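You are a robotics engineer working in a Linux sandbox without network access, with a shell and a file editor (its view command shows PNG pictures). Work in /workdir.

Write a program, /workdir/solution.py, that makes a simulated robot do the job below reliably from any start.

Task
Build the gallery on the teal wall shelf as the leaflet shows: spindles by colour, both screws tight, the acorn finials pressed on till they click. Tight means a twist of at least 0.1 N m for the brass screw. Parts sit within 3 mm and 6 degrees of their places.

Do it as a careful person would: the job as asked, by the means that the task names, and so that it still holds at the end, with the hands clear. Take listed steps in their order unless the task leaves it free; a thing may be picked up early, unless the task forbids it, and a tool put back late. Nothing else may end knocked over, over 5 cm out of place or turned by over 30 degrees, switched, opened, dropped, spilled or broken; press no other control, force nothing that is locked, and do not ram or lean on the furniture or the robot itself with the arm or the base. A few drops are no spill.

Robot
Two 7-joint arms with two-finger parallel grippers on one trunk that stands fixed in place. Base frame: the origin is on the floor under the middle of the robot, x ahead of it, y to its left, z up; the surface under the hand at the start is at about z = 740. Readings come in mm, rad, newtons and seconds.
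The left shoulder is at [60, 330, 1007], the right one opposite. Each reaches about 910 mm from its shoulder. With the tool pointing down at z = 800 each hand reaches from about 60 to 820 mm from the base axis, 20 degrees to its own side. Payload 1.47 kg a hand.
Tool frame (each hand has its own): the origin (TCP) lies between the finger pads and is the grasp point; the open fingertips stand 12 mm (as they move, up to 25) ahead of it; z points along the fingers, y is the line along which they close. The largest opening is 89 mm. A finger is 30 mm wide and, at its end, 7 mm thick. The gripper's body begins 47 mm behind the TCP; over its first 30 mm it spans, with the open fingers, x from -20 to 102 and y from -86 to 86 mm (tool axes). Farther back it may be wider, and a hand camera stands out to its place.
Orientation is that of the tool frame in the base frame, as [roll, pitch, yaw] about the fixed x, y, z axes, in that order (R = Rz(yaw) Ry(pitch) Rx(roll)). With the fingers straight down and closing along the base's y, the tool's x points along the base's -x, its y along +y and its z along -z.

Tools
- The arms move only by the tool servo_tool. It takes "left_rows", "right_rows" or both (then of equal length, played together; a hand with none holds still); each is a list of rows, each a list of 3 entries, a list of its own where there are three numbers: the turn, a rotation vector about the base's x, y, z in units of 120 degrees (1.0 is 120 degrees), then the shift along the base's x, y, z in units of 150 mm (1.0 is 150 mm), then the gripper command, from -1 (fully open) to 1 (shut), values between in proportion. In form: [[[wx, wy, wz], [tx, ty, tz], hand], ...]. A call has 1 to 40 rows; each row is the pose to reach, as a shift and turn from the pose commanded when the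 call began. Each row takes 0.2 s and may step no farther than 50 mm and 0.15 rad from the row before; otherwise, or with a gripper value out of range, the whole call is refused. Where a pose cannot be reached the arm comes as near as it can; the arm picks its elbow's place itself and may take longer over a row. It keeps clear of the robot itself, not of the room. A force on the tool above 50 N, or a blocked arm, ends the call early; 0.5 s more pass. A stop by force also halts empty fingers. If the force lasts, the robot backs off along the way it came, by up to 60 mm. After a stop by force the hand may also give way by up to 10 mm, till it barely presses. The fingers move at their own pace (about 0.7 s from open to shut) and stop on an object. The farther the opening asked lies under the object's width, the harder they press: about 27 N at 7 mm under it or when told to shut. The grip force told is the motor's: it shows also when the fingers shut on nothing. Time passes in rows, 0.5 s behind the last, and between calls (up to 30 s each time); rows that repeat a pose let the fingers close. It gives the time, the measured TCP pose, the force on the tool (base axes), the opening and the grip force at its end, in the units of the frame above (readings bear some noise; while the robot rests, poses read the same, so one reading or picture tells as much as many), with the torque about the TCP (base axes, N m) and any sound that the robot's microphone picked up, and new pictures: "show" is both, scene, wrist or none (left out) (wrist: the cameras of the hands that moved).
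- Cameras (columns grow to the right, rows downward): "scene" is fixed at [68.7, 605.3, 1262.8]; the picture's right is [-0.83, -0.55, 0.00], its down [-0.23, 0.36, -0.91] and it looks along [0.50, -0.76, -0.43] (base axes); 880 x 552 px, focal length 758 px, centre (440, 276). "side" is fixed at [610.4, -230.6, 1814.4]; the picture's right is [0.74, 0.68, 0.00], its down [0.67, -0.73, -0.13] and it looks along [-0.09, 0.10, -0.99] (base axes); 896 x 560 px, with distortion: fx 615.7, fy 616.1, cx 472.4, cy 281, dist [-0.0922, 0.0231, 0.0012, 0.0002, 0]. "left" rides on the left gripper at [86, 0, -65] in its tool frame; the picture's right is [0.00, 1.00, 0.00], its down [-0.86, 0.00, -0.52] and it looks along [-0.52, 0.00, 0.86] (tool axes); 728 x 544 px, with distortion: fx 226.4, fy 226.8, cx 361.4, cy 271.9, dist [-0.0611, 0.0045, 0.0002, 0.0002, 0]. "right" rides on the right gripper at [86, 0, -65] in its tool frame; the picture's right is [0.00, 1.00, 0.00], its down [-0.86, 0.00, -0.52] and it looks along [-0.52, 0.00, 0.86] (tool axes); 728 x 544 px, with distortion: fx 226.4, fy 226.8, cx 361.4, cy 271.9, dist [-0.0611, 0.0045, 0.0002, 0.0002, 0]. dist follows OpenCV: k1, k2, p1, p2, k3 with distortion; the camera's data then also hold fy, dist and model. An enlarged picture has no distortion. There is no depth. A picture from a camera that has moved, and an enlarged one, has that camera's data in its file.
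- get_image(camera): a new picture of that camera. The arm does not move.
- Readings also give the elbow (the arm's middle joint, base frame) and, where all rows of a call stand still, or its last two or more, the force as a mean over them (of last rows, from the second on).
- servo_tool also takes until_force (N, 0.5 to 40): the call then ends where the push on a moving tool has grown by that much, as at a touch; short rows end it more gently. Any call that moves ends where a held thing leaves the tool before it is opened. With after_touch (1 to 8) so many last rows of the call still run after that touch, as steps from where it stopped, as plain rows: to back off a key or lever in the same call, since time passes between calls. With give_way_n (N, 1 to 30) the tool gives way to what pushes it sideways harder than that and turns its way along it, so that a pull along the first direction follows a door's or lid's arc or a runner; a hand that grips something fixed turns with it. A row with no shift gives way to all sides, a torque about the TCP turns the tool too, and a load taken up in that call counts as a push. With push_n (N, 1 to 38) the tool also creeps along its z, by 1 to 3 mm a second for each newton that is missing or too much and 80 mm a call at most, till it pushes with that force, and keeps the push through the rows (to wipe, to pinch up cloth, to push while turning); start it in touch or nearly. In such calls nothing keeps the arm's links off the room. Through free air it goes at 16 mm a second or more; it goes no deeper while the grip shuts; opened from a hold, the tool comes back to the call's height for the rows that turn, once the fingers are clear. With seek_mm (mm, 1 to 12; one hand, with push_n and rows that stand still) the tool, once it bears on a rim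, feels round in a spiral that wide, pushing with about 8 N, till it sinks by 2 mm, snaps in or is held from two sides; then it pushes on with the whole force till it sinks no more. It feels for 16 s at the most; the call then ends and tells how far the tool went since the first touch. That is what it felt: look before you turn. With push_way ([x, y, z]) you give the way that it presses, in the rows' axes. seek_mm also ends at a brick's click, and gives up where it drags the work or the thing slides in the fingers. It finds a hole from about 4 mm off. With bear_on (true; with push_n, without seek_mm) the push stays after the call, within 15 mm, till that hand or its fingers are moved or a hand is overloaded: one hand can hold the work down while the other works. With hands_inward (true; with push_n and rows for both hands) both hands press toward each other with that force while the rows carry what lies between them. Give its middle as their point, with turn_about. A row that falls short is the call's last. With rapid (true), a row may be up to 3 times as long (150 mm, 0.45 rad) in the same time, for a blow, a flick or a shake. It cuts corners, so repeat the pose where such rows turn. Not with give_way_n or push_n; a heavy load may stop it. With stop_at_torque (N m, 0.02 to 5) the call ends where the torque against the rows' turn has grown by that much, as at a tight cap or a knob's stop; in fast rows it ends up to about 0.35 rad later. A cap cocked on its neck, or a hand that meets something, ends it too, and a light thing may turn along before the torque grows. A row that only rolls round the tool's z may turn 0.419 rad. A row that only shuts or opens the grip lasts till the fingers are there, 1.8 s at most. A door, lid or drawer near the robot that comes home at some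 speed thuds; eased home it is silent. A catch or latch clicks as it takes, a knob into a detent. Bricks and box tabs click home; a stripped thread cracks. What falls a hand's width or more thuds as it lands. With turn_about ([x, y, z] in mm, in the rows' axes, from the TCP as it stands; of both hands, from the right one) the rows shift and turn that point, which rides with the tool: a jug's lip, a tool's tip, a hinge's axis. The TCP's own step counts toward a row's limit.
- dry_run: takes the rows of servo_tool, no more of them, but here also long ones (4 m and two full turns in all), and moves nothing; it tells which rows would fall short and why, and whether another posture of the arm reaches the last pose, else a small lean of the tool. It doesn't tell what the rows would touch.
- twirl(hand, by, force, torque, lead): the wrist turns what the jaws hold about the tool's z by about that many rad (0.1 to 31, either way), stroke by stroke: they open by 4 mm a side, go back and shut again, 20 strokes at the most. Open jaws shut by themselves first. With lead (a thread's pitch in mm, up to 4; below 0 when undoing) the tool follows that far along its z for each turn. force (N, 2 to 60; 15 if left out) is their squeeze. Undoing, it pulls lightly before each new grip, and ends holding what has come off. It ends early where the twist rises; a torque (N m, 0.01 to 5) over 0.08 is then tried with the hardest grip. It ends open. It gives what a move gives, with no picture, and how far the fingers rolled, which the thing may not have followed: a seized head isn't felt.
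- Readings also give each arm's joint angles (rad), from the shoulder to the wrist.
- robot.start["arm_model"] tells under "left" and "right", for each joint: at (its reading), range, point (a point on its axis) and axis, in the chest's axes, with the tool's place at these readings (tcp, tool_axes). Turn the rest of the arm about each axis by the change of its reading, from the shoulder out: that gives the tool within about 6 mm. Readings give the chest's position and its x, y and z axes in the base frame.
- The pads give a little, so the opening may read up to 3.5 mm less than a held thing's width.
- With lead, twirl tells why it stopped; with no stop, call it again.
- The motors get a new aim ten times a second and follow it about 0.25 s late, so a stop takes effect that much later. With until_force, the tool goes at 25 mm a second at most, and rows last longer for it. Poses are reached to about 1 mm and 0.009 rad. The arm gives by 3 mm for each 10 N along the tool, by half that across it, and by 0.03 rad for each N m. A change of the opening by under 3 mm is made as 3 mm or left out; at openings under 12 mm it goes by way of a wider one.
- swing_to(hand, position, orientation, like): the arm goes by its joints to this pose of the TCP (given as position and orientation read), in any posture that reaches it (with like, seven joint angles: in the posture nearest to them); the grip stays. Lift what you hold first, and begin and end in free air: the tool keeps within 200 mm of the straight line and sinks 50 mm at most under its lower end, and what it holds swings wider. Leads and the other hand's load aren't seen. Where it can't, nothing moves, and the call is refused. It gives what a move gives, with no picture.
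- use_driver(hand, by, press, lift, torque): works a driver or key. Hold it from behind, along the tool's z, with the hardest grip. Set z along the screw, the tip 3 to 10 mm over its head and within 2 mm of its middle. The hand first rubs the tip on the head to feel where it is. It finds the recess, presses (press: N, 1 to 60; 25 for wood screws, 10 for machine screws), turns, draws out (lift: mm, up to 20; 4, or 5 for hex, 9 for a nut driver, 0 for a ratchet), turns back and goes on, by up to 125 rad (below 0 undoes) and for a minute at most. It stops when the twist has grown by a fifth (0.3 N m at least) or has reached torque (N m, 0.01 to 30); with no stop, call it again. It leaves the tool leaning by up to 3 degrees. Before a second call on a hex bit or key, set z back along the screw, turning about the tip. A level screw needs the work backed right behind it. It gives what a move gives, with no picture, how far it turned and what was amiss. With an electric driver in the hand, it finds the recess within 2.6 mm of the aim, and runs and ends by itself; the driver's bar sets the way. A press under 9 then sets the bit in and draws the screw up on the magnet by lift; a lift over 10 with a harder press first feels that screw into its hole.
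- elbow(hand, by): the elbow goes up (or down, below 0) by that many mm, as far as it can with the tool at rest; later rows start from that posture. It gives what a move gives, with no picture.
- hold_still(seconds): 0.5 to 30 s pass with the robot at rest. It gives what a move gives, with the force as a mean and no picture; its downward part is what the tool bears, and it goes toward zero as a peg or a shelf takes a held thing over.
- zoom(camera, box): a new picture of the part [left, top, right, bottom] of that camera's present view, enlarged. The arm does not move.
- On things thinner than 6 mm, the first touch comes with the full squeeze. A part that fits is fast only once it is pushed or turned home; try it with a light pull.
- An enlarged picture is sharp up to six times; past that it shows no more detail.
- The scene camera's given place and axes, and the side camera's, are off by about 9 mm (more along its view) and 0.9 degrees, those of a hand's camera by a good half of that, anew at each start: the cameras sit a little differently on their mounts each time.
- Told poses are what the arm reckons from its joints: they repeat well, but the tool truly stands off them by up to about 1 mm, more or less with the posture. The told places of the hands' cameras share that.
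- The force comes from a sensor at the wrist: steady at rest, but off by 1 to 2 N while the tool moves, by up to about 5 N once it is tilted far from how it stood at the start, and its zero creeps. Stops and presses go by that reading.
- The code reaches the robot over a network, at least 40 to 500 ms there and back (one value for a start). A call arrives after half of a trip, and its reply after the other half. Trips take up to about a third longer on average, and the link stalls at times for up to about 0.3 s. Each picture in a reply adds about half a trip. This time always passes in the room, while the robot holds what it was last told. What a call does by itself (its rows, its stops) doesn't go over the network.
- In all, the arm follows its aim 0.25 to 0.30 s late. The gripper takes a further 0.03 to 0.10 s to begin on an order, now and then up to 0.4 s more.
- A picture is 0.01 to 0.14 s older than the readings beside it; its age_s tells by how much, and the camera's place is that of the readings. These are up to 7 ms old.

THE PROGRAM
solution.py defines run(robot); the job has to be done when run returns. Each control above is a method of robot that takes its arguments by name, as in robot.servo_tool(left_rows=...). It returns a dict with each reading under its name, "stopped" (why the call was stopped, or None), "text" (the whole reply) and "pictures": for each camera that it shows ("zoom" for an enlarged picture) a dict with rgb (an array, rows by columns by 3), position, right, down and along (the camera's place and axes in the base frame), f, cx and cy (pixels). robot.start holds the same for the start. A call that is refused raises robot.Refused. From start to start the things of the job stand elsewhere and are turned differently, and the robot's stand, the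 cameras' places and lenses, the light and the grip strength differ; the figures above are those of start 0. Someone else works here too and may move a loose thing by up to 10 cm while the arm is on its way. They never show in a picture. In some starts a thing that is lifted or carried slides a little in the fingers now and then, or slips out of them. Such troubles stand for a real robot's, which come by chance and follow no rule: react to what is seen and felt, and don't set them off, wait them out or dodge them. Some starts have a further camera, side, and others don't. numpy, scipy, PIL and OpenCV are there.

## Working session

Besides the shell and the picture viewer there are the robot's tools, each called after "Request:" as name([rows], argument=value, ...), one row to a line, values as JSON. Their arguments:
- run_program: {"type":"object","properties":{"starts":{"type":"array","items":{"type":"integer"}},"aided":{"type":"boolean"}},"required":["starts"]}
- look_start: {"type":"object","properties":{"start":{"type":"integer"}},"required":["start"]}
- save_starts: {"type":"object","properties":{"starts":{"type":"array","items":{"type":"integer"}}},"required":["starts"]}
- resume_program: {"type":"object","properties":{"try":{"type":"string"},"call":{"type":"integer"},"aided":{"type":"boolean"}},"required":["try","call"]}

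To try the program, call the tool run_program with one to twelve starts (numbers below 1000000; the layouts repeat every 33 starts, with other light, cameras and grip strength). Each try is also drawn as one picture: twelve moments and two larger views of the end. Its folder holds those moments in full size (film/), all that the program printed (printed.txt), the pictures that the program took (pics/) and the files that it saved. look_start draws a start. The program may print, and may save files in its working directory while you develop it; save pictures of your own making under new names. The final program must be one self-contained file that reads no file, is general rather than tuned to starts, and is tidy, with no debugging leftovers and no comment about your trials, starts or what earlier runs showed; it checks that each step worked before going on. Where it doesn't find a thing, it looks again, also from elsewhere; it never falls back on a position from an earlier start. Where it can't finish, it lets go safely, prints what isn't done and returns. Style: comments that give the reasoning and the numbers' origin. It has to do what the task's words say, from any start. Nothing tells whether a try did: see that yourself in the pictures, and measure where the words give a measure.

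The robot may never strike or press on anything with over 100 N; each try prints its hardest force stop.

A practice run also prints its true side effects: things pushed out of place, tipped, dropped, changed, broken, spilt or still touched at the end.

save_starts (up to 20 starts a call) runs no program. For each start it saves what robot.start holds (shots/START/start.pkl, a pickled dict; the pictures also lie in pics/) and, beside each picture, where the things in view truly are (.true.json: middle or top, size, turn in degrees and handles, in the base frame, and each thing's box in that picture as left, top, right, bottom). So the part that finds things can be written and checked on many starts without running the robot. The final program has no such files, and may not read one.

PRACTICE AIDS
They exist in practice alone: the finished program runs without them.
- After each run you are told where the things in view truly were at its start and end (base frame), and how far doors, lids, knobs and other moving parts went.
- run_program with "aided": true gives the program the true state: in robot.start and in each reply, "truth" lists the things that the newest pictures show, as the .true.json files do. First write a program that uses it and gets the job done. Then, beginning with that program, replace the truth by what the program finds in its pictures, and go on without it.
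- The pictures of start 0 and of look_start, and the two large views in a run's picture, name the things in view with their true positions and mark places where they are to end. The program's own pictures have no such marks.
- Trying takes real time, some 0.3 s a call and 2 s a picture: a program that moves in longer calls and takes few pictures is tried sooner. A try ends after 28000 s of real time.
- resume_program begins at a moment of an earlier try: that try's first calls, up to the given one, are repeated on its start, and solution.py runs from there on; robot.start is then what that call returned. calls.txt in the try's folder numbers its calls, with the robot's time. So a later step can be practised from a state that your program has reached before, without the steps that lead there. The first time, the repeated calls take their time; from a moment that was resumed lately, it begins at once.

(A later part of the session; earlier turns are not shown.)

View /workdir/pics/m.png

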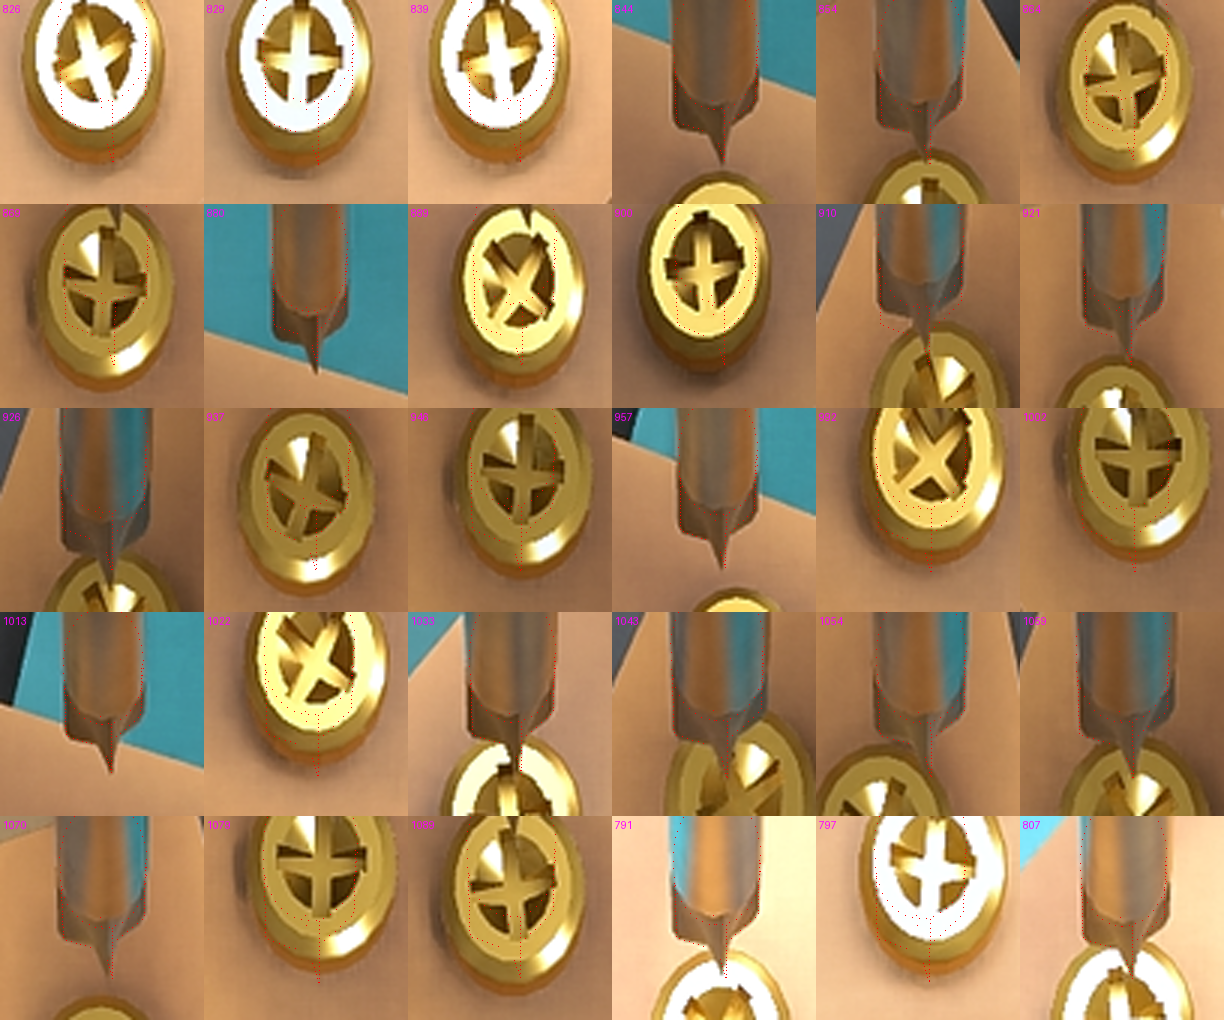

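```bash
cd /workdir; wc -l src/*.py; cat src/a_head.py src/b_shapes.py
```

```text
    97 src/a_head.py
   280 src/b_shapes.py
   277 src/c_vision.py
   403 src/d_arm.py
   131 src/e_calib.py
   250 src/f_world.py
   241 src/g_plan.py
   304 src/h_job.py
   183 src/i_screws.py
    83 src/j_run.py
  2249 total
"""Builds the gallery on the teal shelf in the order of the leaflet.

Posts, ferrules, spindles (blue, orange, yellow, orange, blue), rail, screws, finials.

Everything is found with the two hand cameras, by laying the edges of a measured model of each
part over the pictures. The shelf is also the target on which both cameras are calibrated. For each
part a planner picks a hand and a grip that fit at both ends of the move; the part is measured again
just before it is gripped, and once more in the hand together with its seat, so that neither a moved
part nor a slide in the fingers nor the arm's own error ends up in the result.

Lengths are in mm, angles in rad unless they say otherwise, poses are 4 x 4 matrices.
"""
import contextlib
import functools
import itertools

import cv2
import numpy as np
from scipy.optimize import least_squares
from scipy.spatial.transform import Rotation

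EX, EY, UP = np.eye(3)
DEG = np.pi / 180


class Trouble(Exception):
    """A step did not work out; whoever asked for it looks again and may try anew."""


class Refusal(Trouble):
    """The robot turned a call down, and nothing moved."""


def unit(v):
    return v / (np.linalg.norm(v, axis=-1, keepdims=True) + 1e-12)


def rz(a):
    c, s, o = np.cos(a), np.sin(a), np.zeros(np.shape(a))
    return np.stack([c, -s, o, s, c, o, o, o, o + 1], -1).reshape(np.shape(a) + (3, 3))


def ry(a):
    c, s, o = np.cos(a), np.sin(a), np.zeros(np.shape(a))
    return np.stack([c, o, s, o, o + 1, o, -s, o, c], -1).reshape(np.shape(a) + (3, 3))


def turn(vector):
    return Rotation.from_rotvec(vector).as_matrix()


def turn_between(a, b):
    """The rotation vector, in base axes, that takes pose a's orientation to pose b's."""
    return Rotation.from_matrix(b[:3, :3] @ a[:3, :3].T).as_rotvec()


def frame(rotation=np.eye(3), origin=(0, 0, 0)):
    pose = np.eye(4)
    pose[:3, :3], pose[:3, 3] = rotation, origin
    return pose


def apply(pose, points):
    return np.asarray(points, float) @ pose[:3, :3].T + pose[:3, 3]


def shifted(pose, shift):
    return frame(pose[:3, :3], pose[:3, 3] + shift)


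def turned(pose, vector, pivot):
    rotation = turn(vector)
    return frame(rotation, pivot - rotation @ pivot) @ pose


def blend(a, b, share):
    return frame(turn(share * turn_between(a, b)) @ a[:3, :3], a[:3, 3] + share * (b[:3, 3] - a[:3, 3]))


def angle_between(a, b):
    return float(np.arccos(np.clip(unit(a) @ unit(b), -1, 1)))


def azimuth(v):
    return float(np.arctan2(v[1], v[0]))


def circle(radius, count):
    return radius * rz(np.arange(count) * 2 * np.pi / count)[:, :, 0]


def tool_axes(yaw, tilt=0.0):
    """Fingers down, the camera side toward `yaw`; a tilt above 0 lifts the camera side."""
    return rz(yaw) @ ry(-tilt) @ np.diag([1.0, -1, -1])


inverse = np.linalg.inv


# ---------------------------------------------------------------------------------------------
# Shapes: coarse solids to keep clear of, and exact edges to lay over pictures
# ---------------------------------------------------------------------------------------------

class Solids:
    """A set of boxes and upright drums, each with a pose and half sizes."""

    def __init__(self, poses=np.zeros((0, 4, 4)), halves=np.zeros((0, 3)), drums=np.zeros(0, bool)):
        self.poses, self.halves, self.drums = poses, halves, drums

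    def __add__(self, other):
        return Solids(np.concatenate([self.poses, other.poses]), np.concatenate([self.halves, other.halves]),
                      np.concatenate([self.drums, other.drums]))

    def moved(self, pose):
        return Solids(pose @ self.poses, self.halves, self.drums)

    def grown(self, margin):
        return Solids(self.poses, self.halves + margin, self.drums)

    def local(self, points):
        return (points[None] - self.poses[:, None, :3, 3]) @ self.poses[:, :3, :3]

    def distances(self, points):
        """Signed distance of each point (columns) from each solid (rows)."""
        q = np.abs(self.local(points))
        q[self.drums, :, 0] = np.hypot(q[self.drums, :, 0], q[self.drums, :, 1])
        q[self.drums, :, 1] = 0
        q -= self.halves[:, None]
        return np.sqrt((np.maximum(q, 0) ** 2).sum(2)) + np.minimum(q.max(2), 0)

    def distance(self, points):
        return self.distances(points).min(0, initial=1e4)

    def near(self, point, radius):
        keep = self.distances(point[None])[:, 0] < radius
        return Solids(self.poses[keep], self.halves[keep], self.drums[keep])

    def hide(self, points, eye):
        """Which points cannot be seen from the eye (one, or one for each). Drums count as their boxes."""
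        start = self.local(points)
        way = self.local(np.atleast_2d(eye)) - start
        way[np.abs(way) < 1e-9] = 1e-9
        a, b = (-self.halves[:, None] - start) / way, (self.halves[:, None] - start) / way
        enter, leave = np.minimum(a, b).max(2), np.maximum(a, b).min(2)
        return ((enter < leave) & (leave > 0) & (enter < 1)).any(0)

    def skin(self, step):
        """Points all over the boxes' faces, at most `step` apart."""
        points = []
        for pose, half in zip(self.poses, self.halves):
            grid = np.stack(np.meshgrid(*[np.linspace(-h, h, int(np.ceil(2 * h / step)) + 1) for h in half]), -1)
            grid = grid.reshape(-1, 3)
            points.append(apply(pose, grid[(np.abs(grid) > half - 1e-6).any(1)]))
        return np.concatenate(points)


def box(x, y, z):
    low, high = np.array([x, y, z], float).T
    return Solids(frame(origin=(low + high) / 2)[None], np.abs(high - low)[None] / 2, np.array([False]))


def drum(radius, z):
    return Solids(frame(origin=(0, 0, np.mean(z)))[None], np.array([[radius, radius, (z[1] - z[0]) / 2]]),
                  np.array([True]))


def bar(start, end, half_width, half_thickness):
    """A box between two points of the y-z plane, `half_width` to each side along x."""
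    start, end = np.array([0, *start], float), np.array([0, *end], float)
    along = unit(end - start)
    pose = frame(np.stack([EX, np.cross(along, EX), along], 1), (start + end) / 2)
    return Solids(pose[None], np.array([[half_width, half_thickness, np.linalg.norm(end - start) / 2]]),
                  np.array([False]))


def edges(points, tangents, normal_a, normal_b, sharp):
    """Short pieces of edge, one a row: middle, direction times length, both faces' normals, sharp or not."""
    columns = [np.broadcast_to(c, np.shape(points)) for c in (points, tangents, normal_a, normal_b)]
    return np.hstack(columns + [np.full((len(points), 1), float(sharp))])


def line_edges(start, end, normal_a, normal_b, step=1.5):
    start, end = np.array(start, float), np.array(end, float)
    count = max(1, round(np.linalg.norm(end - start) / step))
    points = start + (np.arange(count)[:, None] + 0.5) / count * (end - start)
    return edges(points, (end - start) / count, normal_a, normal_b, True)


def box_edges(x, y, z, step=1.5):
    bounds, found = np.array([x, y, z], float), []
    for along, i, j in itertools.product(range(3), (0, 1), (0, 1)):
        a, b = (along + 1) % 3, (along + 2) % 3
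        start, end = bounds[:, 0].copy(), bounds[:, 1].copy()
        start[a] = end[a] = bounds[a, i]
        start[b] = end[b] = bounds[b, j]
        found.append(line_edges(start, end, np.eye(3)[a] * (2 * i - 1), np.eye(3)[b] * (2 * j - 1), step))
    return np.vstack(found)


def rim_edges(centre, radius, facing=UP, count=24):
    """The rim of a round hole in a face that looks up or down."""
    ring = rz(np.arange(count) * 2 * np.pi / count)
    return edges(centre + ring[:, :, 0] * radius, ring[:, :, 1] * radius * 2 * np.pi / count, facing, facing, True)


def square_rim_edges(centre, half):
    corners = centre + half * np.array([[1, 1, 0], [-1, 1, 0], [-1, -1, 0], [1, -1, 0]])
    return np.vstack([line_edges(corners[i - 1], corners[i], UP, UP) for i in range(4)])


def turned_edges(profile, crease, count=40):
    """Edges of a turned part, from its (radius, height) profile that runs from the foot to the top.

    A bend of the profile by more than `crease` shows as a line.
    """
    pitch = 2 * np.pi / count
    profile = np.array([(0, profile[0][1]), *profile, (0, profile[-1][1])], float)
    ways = np.diff(profile, axis=0)
    normals = unit(np.stack([ways[:, 1], 0 * ways[:, 1], -ways[:, 0]], 1))
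    ring, before, after = (rz((np.arange(count) + k) * pitch) for k in (0, -0.5, 0.5))
    found = []
    for i in range(1, len(profile) - 1):
        radius, height = profile[i]
        found.append(edges(after @ [radius, 0, height], after[:, :, 1] * radius * pitch, after @ normals[i - 1],
                           after @ normals[i], angle_between(normals[i - 1], normals[i]) > crease))
        pieces = max(1, round(np.hypot(*ways[i]) / 1.5)) if i < len(profile) - 2 else 0
        for k in range(pieces):
            radius, height = profile[i] + (k + 0.5) / pieces * ways[i]
            found.append(edges(ring @ [radius, 0, height], ring @ [ways[i, 0], 0, ways[i, 1]] / pieces,
                               before @ normals[i], after @ normals[i], False))
    return np.vstack(found)


class Shape:
    """A thing's geometry in its own frame. A turned part has a profile about its z axis.

    `points` lie on its edges and surface, `core` well inside it, where its colour can be read.
    """

    def __init__(self, solids, *edge_sets, profile=None, crease=55 * DEG):
        self.solids = solids
        self.profile = None if profile is None else np.array(profile, float)
        self.edges = np.vstack(edge_sets + (() if profile is None else (turned_edges(profile, crease),)))
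        self.normals = np.stack([self.edges[:, 6:9], self.edges[:, 9:12]])
        self.levels = (self.normals * self.edges[:, :3]).sum(2)
        self.low, self.high = self.edges[:, :3].min(0), self.edges[:, :3].max(0)
        self.middle = (self.low + self.high) / 2
        self.radius = float(np.linalg.norm(self.high - self.low) / 2)
        self.points = self.edges[np.unique(np.round(self.edges[:, :3] / 3), axis=0, return_index=True)[1], :3]
        if profile is None:
            self.core = Solids(solids.poses[:1], solids.halves[:1] - 3.5, solids.drums[:1]).skin(self.radius / 8)
        else:
            heights = np.linspace(self.low[2] + 2, self.high[2] - 2, 24)
            radii = 0.7 * np.interp(heights, self.profile[:, 1], self.profile[:, 0])
            self.core = rz(2.4 * np.arange(24))[:, :, 0] * radii[:, None] + heights[:, None] * UP

    def blocks(self, points, ways):
        """Whether the shape's body lies along those ways from the points."""
        if self.profile is None:
            return self.solids.grown(-0.3).hide(points + ways, points + 2 * self.radius * ways)
        ray = points[:, None] + ways[:, None] * (1.5 * (1.3 * self.radius) ** np.linspace(0, 1, 16))[:, None]
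        radius = np.interp(ray[..., 2], self.profile[:, 1], self.profile[:, 0], left=0, right=0)
        return (np.hypot(ray[..., 0], ray[..., 1]) < radius - 0.25).any(1)

    def edges_seen_from(self, eye):
        """The rows of `edges` that make the outline or are sharp and in sight; the eye is in the shape's frame."""
        a, b = (self.normals @ eye - self.levels) / np.linalg.norm(eye - self.middle)
        seen = self.edges[(a * b < 0) | ((self.edges[:, 12] > 0) & (np.maximum(a, b) > 0.1))]
        return seen[~self.blocks(seen[:, :3], unit(eye - seen[:, :3]))]

    def stand_out(self, seen, eye):
        """Which of these edges must show: holes' rims, and those that have the background behind them."""
        return (seen[:, 6:9] == seen[:, 9:12]).all(1) | ~self.blocks(seen[:, :3], unit(seen[:, :3] - eye))


class Group:
    """Shapes that are fixed to each other, to be fitted as one. `members` pairs each with its pose."""

    def __init__(self, members):
        self.members = members
        self.solids = [shape.solids.grown(-0.3).moved(pose) for shape, pose in members]

    def edges_seen_from(self, eye):
        found = []
        for i, (shape, pose) in enumerate(self.members):
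            seen = shape.edges_seen_from(apply(inverse(pose), eye))
            vectors = seen[:, :12].reshape(-1, 4, 3) @ pose[:3, :3].T
            vectors[:, 0] += pose[:3, 3]
            hidden = sum(self.solids[:i] + self.solids[i + 1:], Solids()).hide(vectors[:, 0], eye)
            found.append(np.c_[vectors.reshape(-1, 12), seen[:, 12]][~hidden])
        return np.vstack(found)

    @staticmethod
    def stand_out(seen, _):
        return np.ones(len(seen), bool)


# All sizes were measured in calibrated close-ups. A part's origin is the middle of its foot and its
# z axis points up once it is built in. The shelf's origin is the middle hole in its top face, with
# x toward the backboard and y along the row of holes.
PITCH, POST_Y = 44.0, 135.0
SHELF_HEIGHT, RECESS, TENON, POST_LENGTH, RAIL_HEIGHT = 20.0, 3.0, 15.0, 85.0, 16.0
FERRULE_HEIGHT, SPINDLE_PIN, SHANK, SCREW_LENGTH = 14.0, 25.0, 23.0, 27.0
THREAD_START = 1.5  # how far a loose screw's tip sinks into its post

SHELF = Shape(
    sum((box((76, 87), (-y, y), (0, z)) for y, z in ((160, 37), (135, 45), (110, 52), (80, 59), (45, 65))),
        box((-23, 87), (-160, 160), (-SHELF_HEIGHT, 0))),
    *(rim_edges((0, i * PITCH, 0), 11.53, count=32) for i in range(-2, 3)),
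    *(rim_edges((0, i * PITCH, -RECESS), 4.7, count=16) for i in range(-2, 3)),
    *(square_rim_edges((0, y, 0), 6.75) for y in (-POST_Y, POST_Y)),
    *(line_edges((-23, y, 0), (70, y, 0), UP, UP, 3) for y in (-160, 160)),
    line_edges((-23, -160, 0), (-23, 160, 0), UP, UP, 3))
POST = Shape(
    box((-11, 11), (-11, 11), (TENON, POST_LENGTH)) + box((-6.5, 6.5), (-6.5, 6.5), (0, TENON)),
    box_edges((-10.85, 10.85), (-10.85, 10.85), (TENON + 0.15, POST_LENGTH - 0.15)),
    box_edges((-6.4, 6.4), (-6.4, 6.4), (0.1, TENON + 2)),
    *(rim_edges((0, 0, POST_LENGTH), radius, count=20) for radius in (3, 5)))
FERRULE = Shape(
    drum(11, (0, FERRULE_HEIGHT)), rim_edges((0, 0, FERRULE_HEIGHT - 1), 5), rim_edges((0, 0, 1), 5, -UP),
    profile=[(10.5, 0), (11, 0.5), (11, FERRULE_HEIGHT - 0.5), (10.5, FERRULE_HEIGHT)], crease=40 * DEG)
SPINDLE = Shape(
    drum(4.5, (0, 91)) + drum(9, (SPINDLE_PIN, 62)) + drum(7, (62, 85)),
    profile=[(3.4, 0), (4.45, 2), (4.5, 25), (8.35, 25.01), (8.35, 29.2), (5.55, 34), (6.7, 37.5), (8.8, 43.1),
             (9.05, 50.2), (8.7, 56), (4.9, 70.2), (7.1, 75.2), (7.1, 76), (5.15, 79.7), (6.8, 81.7), (6.8, 83.7),
             (4.05, 83.71), (4, 88.6), (2.1, 91)])
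RAIL = Shape(
    box((-12, 12), (-152, 152), (0, RAIL_HEIGHT)), box_edges((-12, 12), (-152, 152), (0, RAIL_HEIGHT), 2.5),
    *(rim_edges((0, y, RAIL_HEIGHT), 3.3, count=20) for y in (-POST_Y, POST_Y)))
SCREW = Shape(
    drum(3, (0, SHANK)) + drum(5.5, (SHANK, SCREW_LENGTH)), rim_edges((0, 0, SCREW_LENGTH), 2.85),
    profile=[(1.9, 0), (2.95, 1.6), (2.95, SHANK), (5.4, SHANK + 0.01), (5.4, 26), (4.55, SCREW_LENGTH)], crease=35 * DEG)
FINIAL = Shape(
    drum(11, (0, 9)) + drum(9.8, (9, 25)) + drum(5, (25, 29)), rim_edges((0, 0, 0), 6.6, -UP),
    profile=[(10.6, 0), (10.6, 8.7), (6.7, 11), (9.1, 15), (9.6, 17), (9.1, 19), (6.5, 24.8), (4.2, 27.2), (0.8, 29)])

DRIVER = Shape(
    drum(3, (0, 103)) + drum(13, (103, 130)) + drum(16.4, (130, 205.5)),
    profile=[(0.6, 0), (2.9, 3.6), (2.9, 103), (10, 104), (12.8, 107.5), (12.8, 114.8), (11.8, 123), (16.1, 148.5),
             (16.3, 185), (16, 198), (12.5, 202.7), (6.3, 205.5)])
DRIVER_TIP = Shape(  # its four blades, two of them along x, and the rim at which the round shank ends
    Solids(), *(line_edges(way * a + low * UP, way * b + high * UP, UP, UP, 0.7) for way in circle(1, 4)
                for a, low, b, high in ((0.8, 0, 2.9, 3.6), (2.9, 3.6, 2.9, 15))),
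    profile=[(2.9, 15), (2.9, 18), (2.8, 19)], crease=100 * DEG)
LEAFLET = Shape(  # an A3 card that leans back by 30 degrees; here it stands upright, its face toward -x
    box((0, 8), (-240, 240), (0, 297)), box_edges((0, 0.1), (-210, 210), (0, 297), 6))

# The board with the blocks that are fixed on it: two spindle racks, the post rack and the screw block.
BOARD_THICKNESS = 9.0
BOARD_BOXES = [((-165, 165), (-400, 400), (0, 9)), ((-87.7, -51.7), (215, 375), (9, 35)),
               ((-17.7, 18.3), (245, 350), (9, 35)), ((60.3, 100.3), (240, 350), (9, 24)),
               ((22.3, 48.3), (-290, -205), (9, 24))]
BOARD = Shape(sum((box(*bounds) for bounds in BOARD_BOXES), Solids()), *(box_edges(*bounds, 6) for bounds in BOARD_BOXES))


def finger_tip(opening):
    """How far the fingertips stand ahead of the TCP: they swing on 55 mm links (checked by touch)."""
    return np.sqrt(55.0 ** 2 - (opening / 2 - 8.5) ** 2) - 30.0


FINGER_HALF_WIDTH, FINGER_CORNER, PAD_LENGTH = 16.0, 3.0, 40.0
HAND_BODY = (box((-21, 24), (-50, 50), (-75, -46)) + box((-32, 34), (-52, 52), (-140, -75))
             + box((-53, -32), (-20, 20), (-124, -84)) + box((-42, 42), (-42, 42), (-215, -140))
             + box((-14, 14), (-14, 14), (-14, 14)).moved(frame(ry(-31 * DEG), (94, 0, -79)))
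             + box((-30, 30), (-6, 6), (-6, 6)).moved(frame(ry(-33 * DEG), (60, 0, -108))))


def finger_solids(opening):
    """Both fingers in the tool frame: their plates, and what carries the plates."""
    tip, half = finger_tip(opening), opening / 2
    corner = (np.interp(opening, (10, 40, 89), (53, 66, 82)), np.interp(opening, (10, 40, 89), (-44, -51, -69)))
    plate = box((-FINGER_HALF_WIDTH, FINGER_HALF_WIDTH), (half, half + 7), (tip - 41, tip))
    links = (box((-8.5, 8.5), (half + 7, half + 13.5), (tip - 42, tip - 8.5))
             + box((-14, 14), (half + 2, half + 18), (tip - 70, tip - 41))
             + bar((half + 11, tip - 47), corner, 7.5, 7) + bar(corner, (42, -80), 7.5, 7))
    flip = frame(rz(np.pi))
    return plate + plate.moved(flip), links + links.moved(flip)
```

```bash
cd /workdir; cat src/c_vision.py
```

```text
# ---------------------------------------------------------------------------------------------
# Vision: pictures, and fitting a shape's edges to them
# ---------------------------------------------------------------------------------------------

TABLE_GUESS = 740.0  # the height given for the work surface, used until the shelf has been touched


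def camera_pose(picture):
    axes = np.stack([picture["right"], picture["down"], picture["along"]], 1)
    return frame(Rotation.from_matrix(axes).as_matrix(), picture["position"])


def to_lab(rgb):
    return cv2.cvtColor(rgb.astype(np.float32) / 255, cv2.COLOR_RGB2Lab)


def log_tone(rgb):
    """Logarithms of red over green, blue over green, and green. Shade leaves the first two as they are."""
    logs = np.log(rgb.astype(np.float32) + 4)
    return np.stack([logs[..., 0] - logs[..., 1], logs[..., 2] - logs[..., 1], logs[..., 1]], -1)


def white_balance(rgb):
    """Gains that make this picture grey on the whole, as the room, the table and the hand are."""
    red, blue, _ = np.median(log_tone(rgb), (0, 1))
    gains = np.exp([-red, 0, -blue])
    return gains / gains.min()


def likeness(tone, colour):
    """How well tones fit a colour, from 0 to 1; the colour is a middle tone and its spread."""
    middle, spread = np.float32(colour)
    return np.exp(-(((tone - middle) / spread) ** 2).sum(-1))


def sample(image, pixels):
    pixels = pixels.astype(np.float32)
    return cv2.remap(image, pixels[..., 0], pixels[..., 1], cv2.INTER_LINEAR, borderMode=cv2.BORDER_REPLICATE)


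class View:
    """An enlarged (so undistorted) picture of a hand camera, with the hand as it stood."""

    def __init__(self, picture, arm):
        self.rgb, self.f = np.minimum(picture["rgb"] * arm.mount.gains, 255).astype(np.uint8), picture["f"]
        self.centre = np.array([picture["cx"], picture["cy"]]) - 0.5
        self.size = np.array(self.rgb.shape[1::-1])
        self.mount = arm.mount
        self.told_tool, self.camera = arm.told_pose, arm.camera
        self.opening = arm.opening
        self.lab = cv2.GaussianBlur(to_lab(self.rgb), (0, 0), 0.8)

    def tone(self):
        """The picture's log tones, the third being by how much a small patch outshines what is around it."""
        tone = log_tone(cv2.GaussianBlur(self.rgb, (0, 0), 1.0))
        side = int(45 * self.f / max(self.eye[2] - TABLE_GUESS, 60))  # 45 mm is wider than any small part
        tone[..., 2] = np.minimum(cv2.morphologyEx(tone[..., 2].copy(), cv2.MORPH_TOPHAT, np.ones((side, side))), 0.4)
        return tone

    @property
    def pose(self):
        return self.tool @ self.camera @ self.mount.correction

    @property
    def tool(self):
        return shifted(self.told_tool, self.mount.offset)

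    @property
    def eye(self):
        return self.pose[:3, 3]

    @property
    def hand(self):
        plates, links = finger_solids(self.opening)
        return (plates.grown(0.4) + links.grown(1) + box((-21, 28), (-54, 54), (-120, -45))).moved(self.tool)

    def project(self, points):
        local = apply(inverse(self.pose), points)
        return local[..., :2] / np.maximum(local[..., 2:], 1) * self.f + self.centre

    def shows(self, points, border=4):
        pixels = self.project(points)
        return ((pixels > border) & (pixels < self.size - 1 - border)).all(-1)

    def onto(self, pixels, height):
        """Where the rays through these pixels come down to that height."""
        rays = np.c_[(pixels - self.centre) / self.f, np.ones(len(pixels))] @ self.pose[:3, :3].T
        return self.eye + rays * (height - self.eye[2]) / np.minimum(rays[:, 2:], -0.01)

    def scale(self, point):
        """Pixels to a millimetre at that point."""
        return self.f / max((point - self.eye) @ self.pose[:3, 2], 1)

    def outline(self, shape, pose, others=Solids()):
        """The shape's edges that this picture shows: points and tangents in the base frame, and their rows."""
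        seen = shape.edges_seen_from(apply(inverse(pose), self.eye))
        seen = seen[self.shows(apply(pose, seen[:, :3]))]
        points = apply(pose, seen[:, :3])
        keep = ~(self.hand + others).hide(points + unit(self.eye - points), self.eye)
        return points[keep], seen[keep, 3:6] @ pose[:3, :3].T, seen[keep]

    def match(self, points, tangents, reach):
        """Looks across each piece of edge, `reach` mm to each side, for the picture's edge.

        Gives for each piece how its image moves across the edge as the point moves (px per mm), how
        far off the picture's edge lies (px), its contrast and the piece's length (px).
        """
        pixels = self.project(points)
        along = self.project(points + tangents / 2) - self.project(points - tangents / 2)
        length, along = np.linalg.norm(along, axis=1), unit(along)
        across = along @ [[0, 1], [-1, 0]]
        slope = np.stack([((self.project(points + 0.01 * e) - pixels) * across).sum(1) * 100 for e in np.eye(3)], 1)
        span = max(2.0, reach * self.scale(points.mean(0)))
        steps = np.arange(-np.ceil(span) - 1.5, np.ceil(span) + 1.6, 0.5)
        line = pixels[:, None] + steps[:, None] * across[:, None]
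        colours = sum(sample(self.lab, line + k * along[:, None]) for k in (-2, -1, 0, 1, 2)) / 5
        # Colour counts for more than lightness, which shadows and highlights change as well.
        contrast = np.linalg.norm((colours[:, 4:] - colours[:, :-4]) * (1, 1.5, 1.5), axis=2)
        steps, rows = steps[2:-2], np.arange(len(points))
        before, here, after = contrast[:, :-2], contrast[:, 1:-1], contrast[:, 2:]
        merit = np.sqrt(here) * ((here >= before) & (here > after)) * np.exp(-(steps[1:-1] / span) ** 2)
        best = merit.argmax(1)
        before, here, after = before[rows, best], here[rows, best], after[rows, best]
        offset = steps[1:-1][best] + 0.25 * (before - after) / np.minimum(before - 2 * here + after, -1e-6)
        found = merit[rows, best] > 0
        return slope, np.where(found, offset, span), np.where(found, here, 0), length


EDGE_CONTRAST = 2.5  # Lab units over two pixels; grain and wood figure stay under it
MODEL_ERROR = 0.25  # how far a piece of edge may lie off its model, however sharp the picture


def edge_weights(contrast, length):
    return np.clip(contrast / EDGE_CONTRAST - 0.7, 0, 1) * np.minimum(length / 4, 1)


def robust_step(jacobian, offsets, weights, tolerance, prior):
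    """One Gauss-Newton step in units of the prior's spread; edges beyond the tolerance fade out."""
    step = np.zeros(len(prior))
    for _ in range(5):
        w = weights / (1 + ((offsets - jacobian @ step) / tolerance) ** 2) ** 2
        step = np.linalg.solve(jacobian.T @ (jacobian * w[:, None]) + np.eye(len(prior)),
                               jacobian.T @ (w * offsets) - prior)
    return step


def fit(shape, guess, views, spread, reach=2.0, axes=np.eye(3), others=Solids(), pivot=None):
    """The pose near the guess at which the shape's edges meet the pictures' edges.

    `spread` says how far the guess may be off: three shifts and three turns along `axes`.
    """
    spread, state, pose = np.array(spread, float), np.zeros(6), guess
    pivot = apply(guess, shape.middle) if pivot is None else pivot
    for span in reach * np.array([1, 0.7, 0.5, 0.35, 0.25, 0.2]):
        rows = []
        for view in views:
            points, tangents, _ = view.outline(shape, pose, others)
            if len(points) > 5:
                slope, offsets, contrast, length = view.match(points, tangents, span)
                lever = np.cross(points - pivot - axes @ (state * spread)[:3], slope)
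                tolerance = np.full(len(points), max(0.8, 0.5 * span * view.scale(pivot)))
                weights = edge_weights(contrast, length) / (1 + (MODEL_ERROR * view.scale(pivot)) ** 2)
                rows.append((np.hstack([slope @ axes, lever @ axes]) * spread, offsets, weights, tolerance))
        if not rows:
            break
        state += robust_step(*map(np.concatenate, zip(*rows)), state)
        change = state * spread
        pose = shifted(turned(guess, axes @ change[3:], pivot), axes @ change[:3])
    return pose


def agreement(shape, pose, views, others=Solids(), tolerance=0.35):
    """The share of the shape's edges that the pictures bear out, and those edges' length in mm.

    An edge between two faces of one colour counts if it shows, but is not missed if it doesn't.
    """
    good = total = 0.0
    for view in views:
        points, tangents, seen = view.outline(shape, pose, others)
        if len(points) > 5:
            scale = view.scale(points.mean(0))
            _, offsets, contrast, length = view.match(points, tangents, 2 * tolerance)
            credit = (np.abs(offsets) < max(1.2, tolerance * scale)) * np.clip(contrast / EDGE_CONTRAST - 0.8, 0, 1)
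            good += (length * credit).sum() / scale
            total += (length * np.maximum(credit, shape.stand_out(seen, apply(inverse(pose), view.eye)))).sum() / scale
    return good / max(total, 1e-6), total


class Plan:
    """Pictures laid flat on a level plane, where moving a thing only shifts its outline.

    One picture shows a whole thing as its camera sees it. Several agree only about what lies in the plane.
    """

    def __init__(self, views, centre, half, step, skip=Solids()):
        self.views, self.centre, self.step = views, np.array(centre, float), step
        self.eye = views[0].eye if len(views) == 1 else self.centre + 1e5 * UP
        self.count = int(half / step)
        ticks = np.arange(-self.count, self.count + 1) * step
        self.grid = self.centre + np.stack(np.meshgrid(ticks, ticks, [0.0], indexing="ij"), -1)[:, :, 0]
        wanted = skip.distance(self.grid.reshape(-1, 3)).reshape(self.grid.shape[:2]) > 0
        self.shown = [view.shows(self.grid) & wanted for view in views]
        self.likenesses = {}

    def flat(self, view, image):
        blur = 0.4 * self.step * view.scale(self.centre)
        return sample(cv2.GaussianBlur(image, (0, 0), blur) if blur > 1 else image, view.project(self.grid))

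    def strength(self):
        """For eight directions: how clear an edge of that direction is at or next to each cell, 0 to 1."""
        best = np.zeros((8,) + self.grid.shape[:2], np.float32)
        for view, shown in zip(self.views, self.shown):
            lab = self.flat(view, view.lab) * np.float32([1, 1.5, 1.5])
            dx, dy = cv2.Sobel(lab, -1, 0, 1) / 4, cv2.Sobel(lab, -1, 1, 0) / 4
            xx, xy, yy = (dx * dx).sum(2), (dx * dy).sum(2), (dy * dy).sum(2)
            angle = np.float32(np.arange(8) * np.pi / 8)[:, None, None]
            power = np.sqrt(np.maximum(xx * np.cos(angle) ** 2 + xy * np.sin(2 * angle) + yy * np.sin(angle) ** 2, 0))
            best = np.maximum(best, (power - 1.5 * np.roll(power, 4, 0) - 1) * shown)
        return np.stack([cv2.dilate(clear / (clear + 5), np.ones((2, 2))) for clear in best])

    def likeness(self, colour):
        if colour not in self.likenesses:
            self.likenesses[colour] = np.max([likeness(self.flat(view, view.tone), colour) * shown
                                              for view, shown in zip(self.views, self.shown)], 0)
        return self.likenesses[colour]

    def cells(self, points):
        flat = self.eye + (points - self.eye) * (self.centre[2] - self.eye[2]) / np.minimum(points[:, 2:] - self.eye[2], -1)
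        return (flat - self.centre)[:, :2] / self.step + self.count

    def in_plane(self, points):
        return np.abs(points[:, 2] - self.centre[2]) < (np.inf if len(self.views) == 1 else 16)

    def gather(self, maps, cells, r):
        """The mean of the maps at their cells, for each shift of all the cells by up to r."""
        total = np.zeros((2 * r + 1, 2 * r + 1), np.float32)
        inside = (np.abs(np.round(cells) - self.count) <= self.count - r).all(1).tolist()
        for values, (i, j) in itertools.compress(zip(maps, np.round(cells).astype(int).tolist()), inside):
            total += values[i - r:i + r + 1, j - r:j + r + 1]
        return total / max(len(cells), 1)

    def slide(self, shape, pose, radius, colour=None, pieces=64):
        """Slides the shape by up to `radius` to where its edges and colour fit best; gives the fit and the pose."""
        seen = shape.edges_seen_from(apply(inverse(pose), self.eye))
        seen = seen[self.in_plane(apply(pose, seen[:, :3]))]
        points, tangents = apply(pose, seen[:, :3]), seen[:, 3:6] @ pose[:3, :3].T
        ways = self.cells(points + tangents / 2) - self.cells(points - tangents / 2)
        lengths = np.cumsum(np.linalg.norm(ways, axis=1))
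        chosen = np.searchsorted(lengths, (np.arange(pieces) + 0.5) / pieces * lengths[-1])
        directions = np.round(np.arctan2(ways[chosen, 1], ways[chosen, 0]) / (np.pi / 8) + 4).astype(int) % 8
        r = int(radius / self.step)
        total = self.gather([self.strength[k] for k in directions], self.cells(points[chosen]) + 0.5, r)
        if colour is not None:
            core = apply(pose, shape.core)
            core = core[self.in_plane(core)]
            total *= 0.2 + 0.8 * self.gather(itertools.repeat(self.likeness(colour)), self.cells(core), r)
        i, j = np.unravel_index(total.argmax(), total.shape)
        gain = self.step * (self.eye[2] - points[:, 2].mean()) / (self.eye[2] - self.centre[2])
        return float(total[i, j]), shifted(pose, gain * np.array([i - r, j - r, 0]))

    def search(self, shape, guesses, radius, colour=None, pieces=64):
        """Slides each guess; gives their fits and poses, the best first."""
        return sorted((self.slide(shape, guess, radius, colour, pieces) for guess in guesses), key=lambda found: -found[0])


def blobs(mask):
    """The connected patches of a mask as arrays of cell indices, the largest first."""
    count, labels, stats, _ = cv2.connectedComponentsWithStats(mask.astype(np.uint8))
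    found = []
    for k in 1 + np.argsort(-stats[1:, 4]):
        left, top, width, height, _ = stats[k]
        found.append(np.argwhere(labels[top:top + height, left:left + width] == k) + (top, left))
    return found
```

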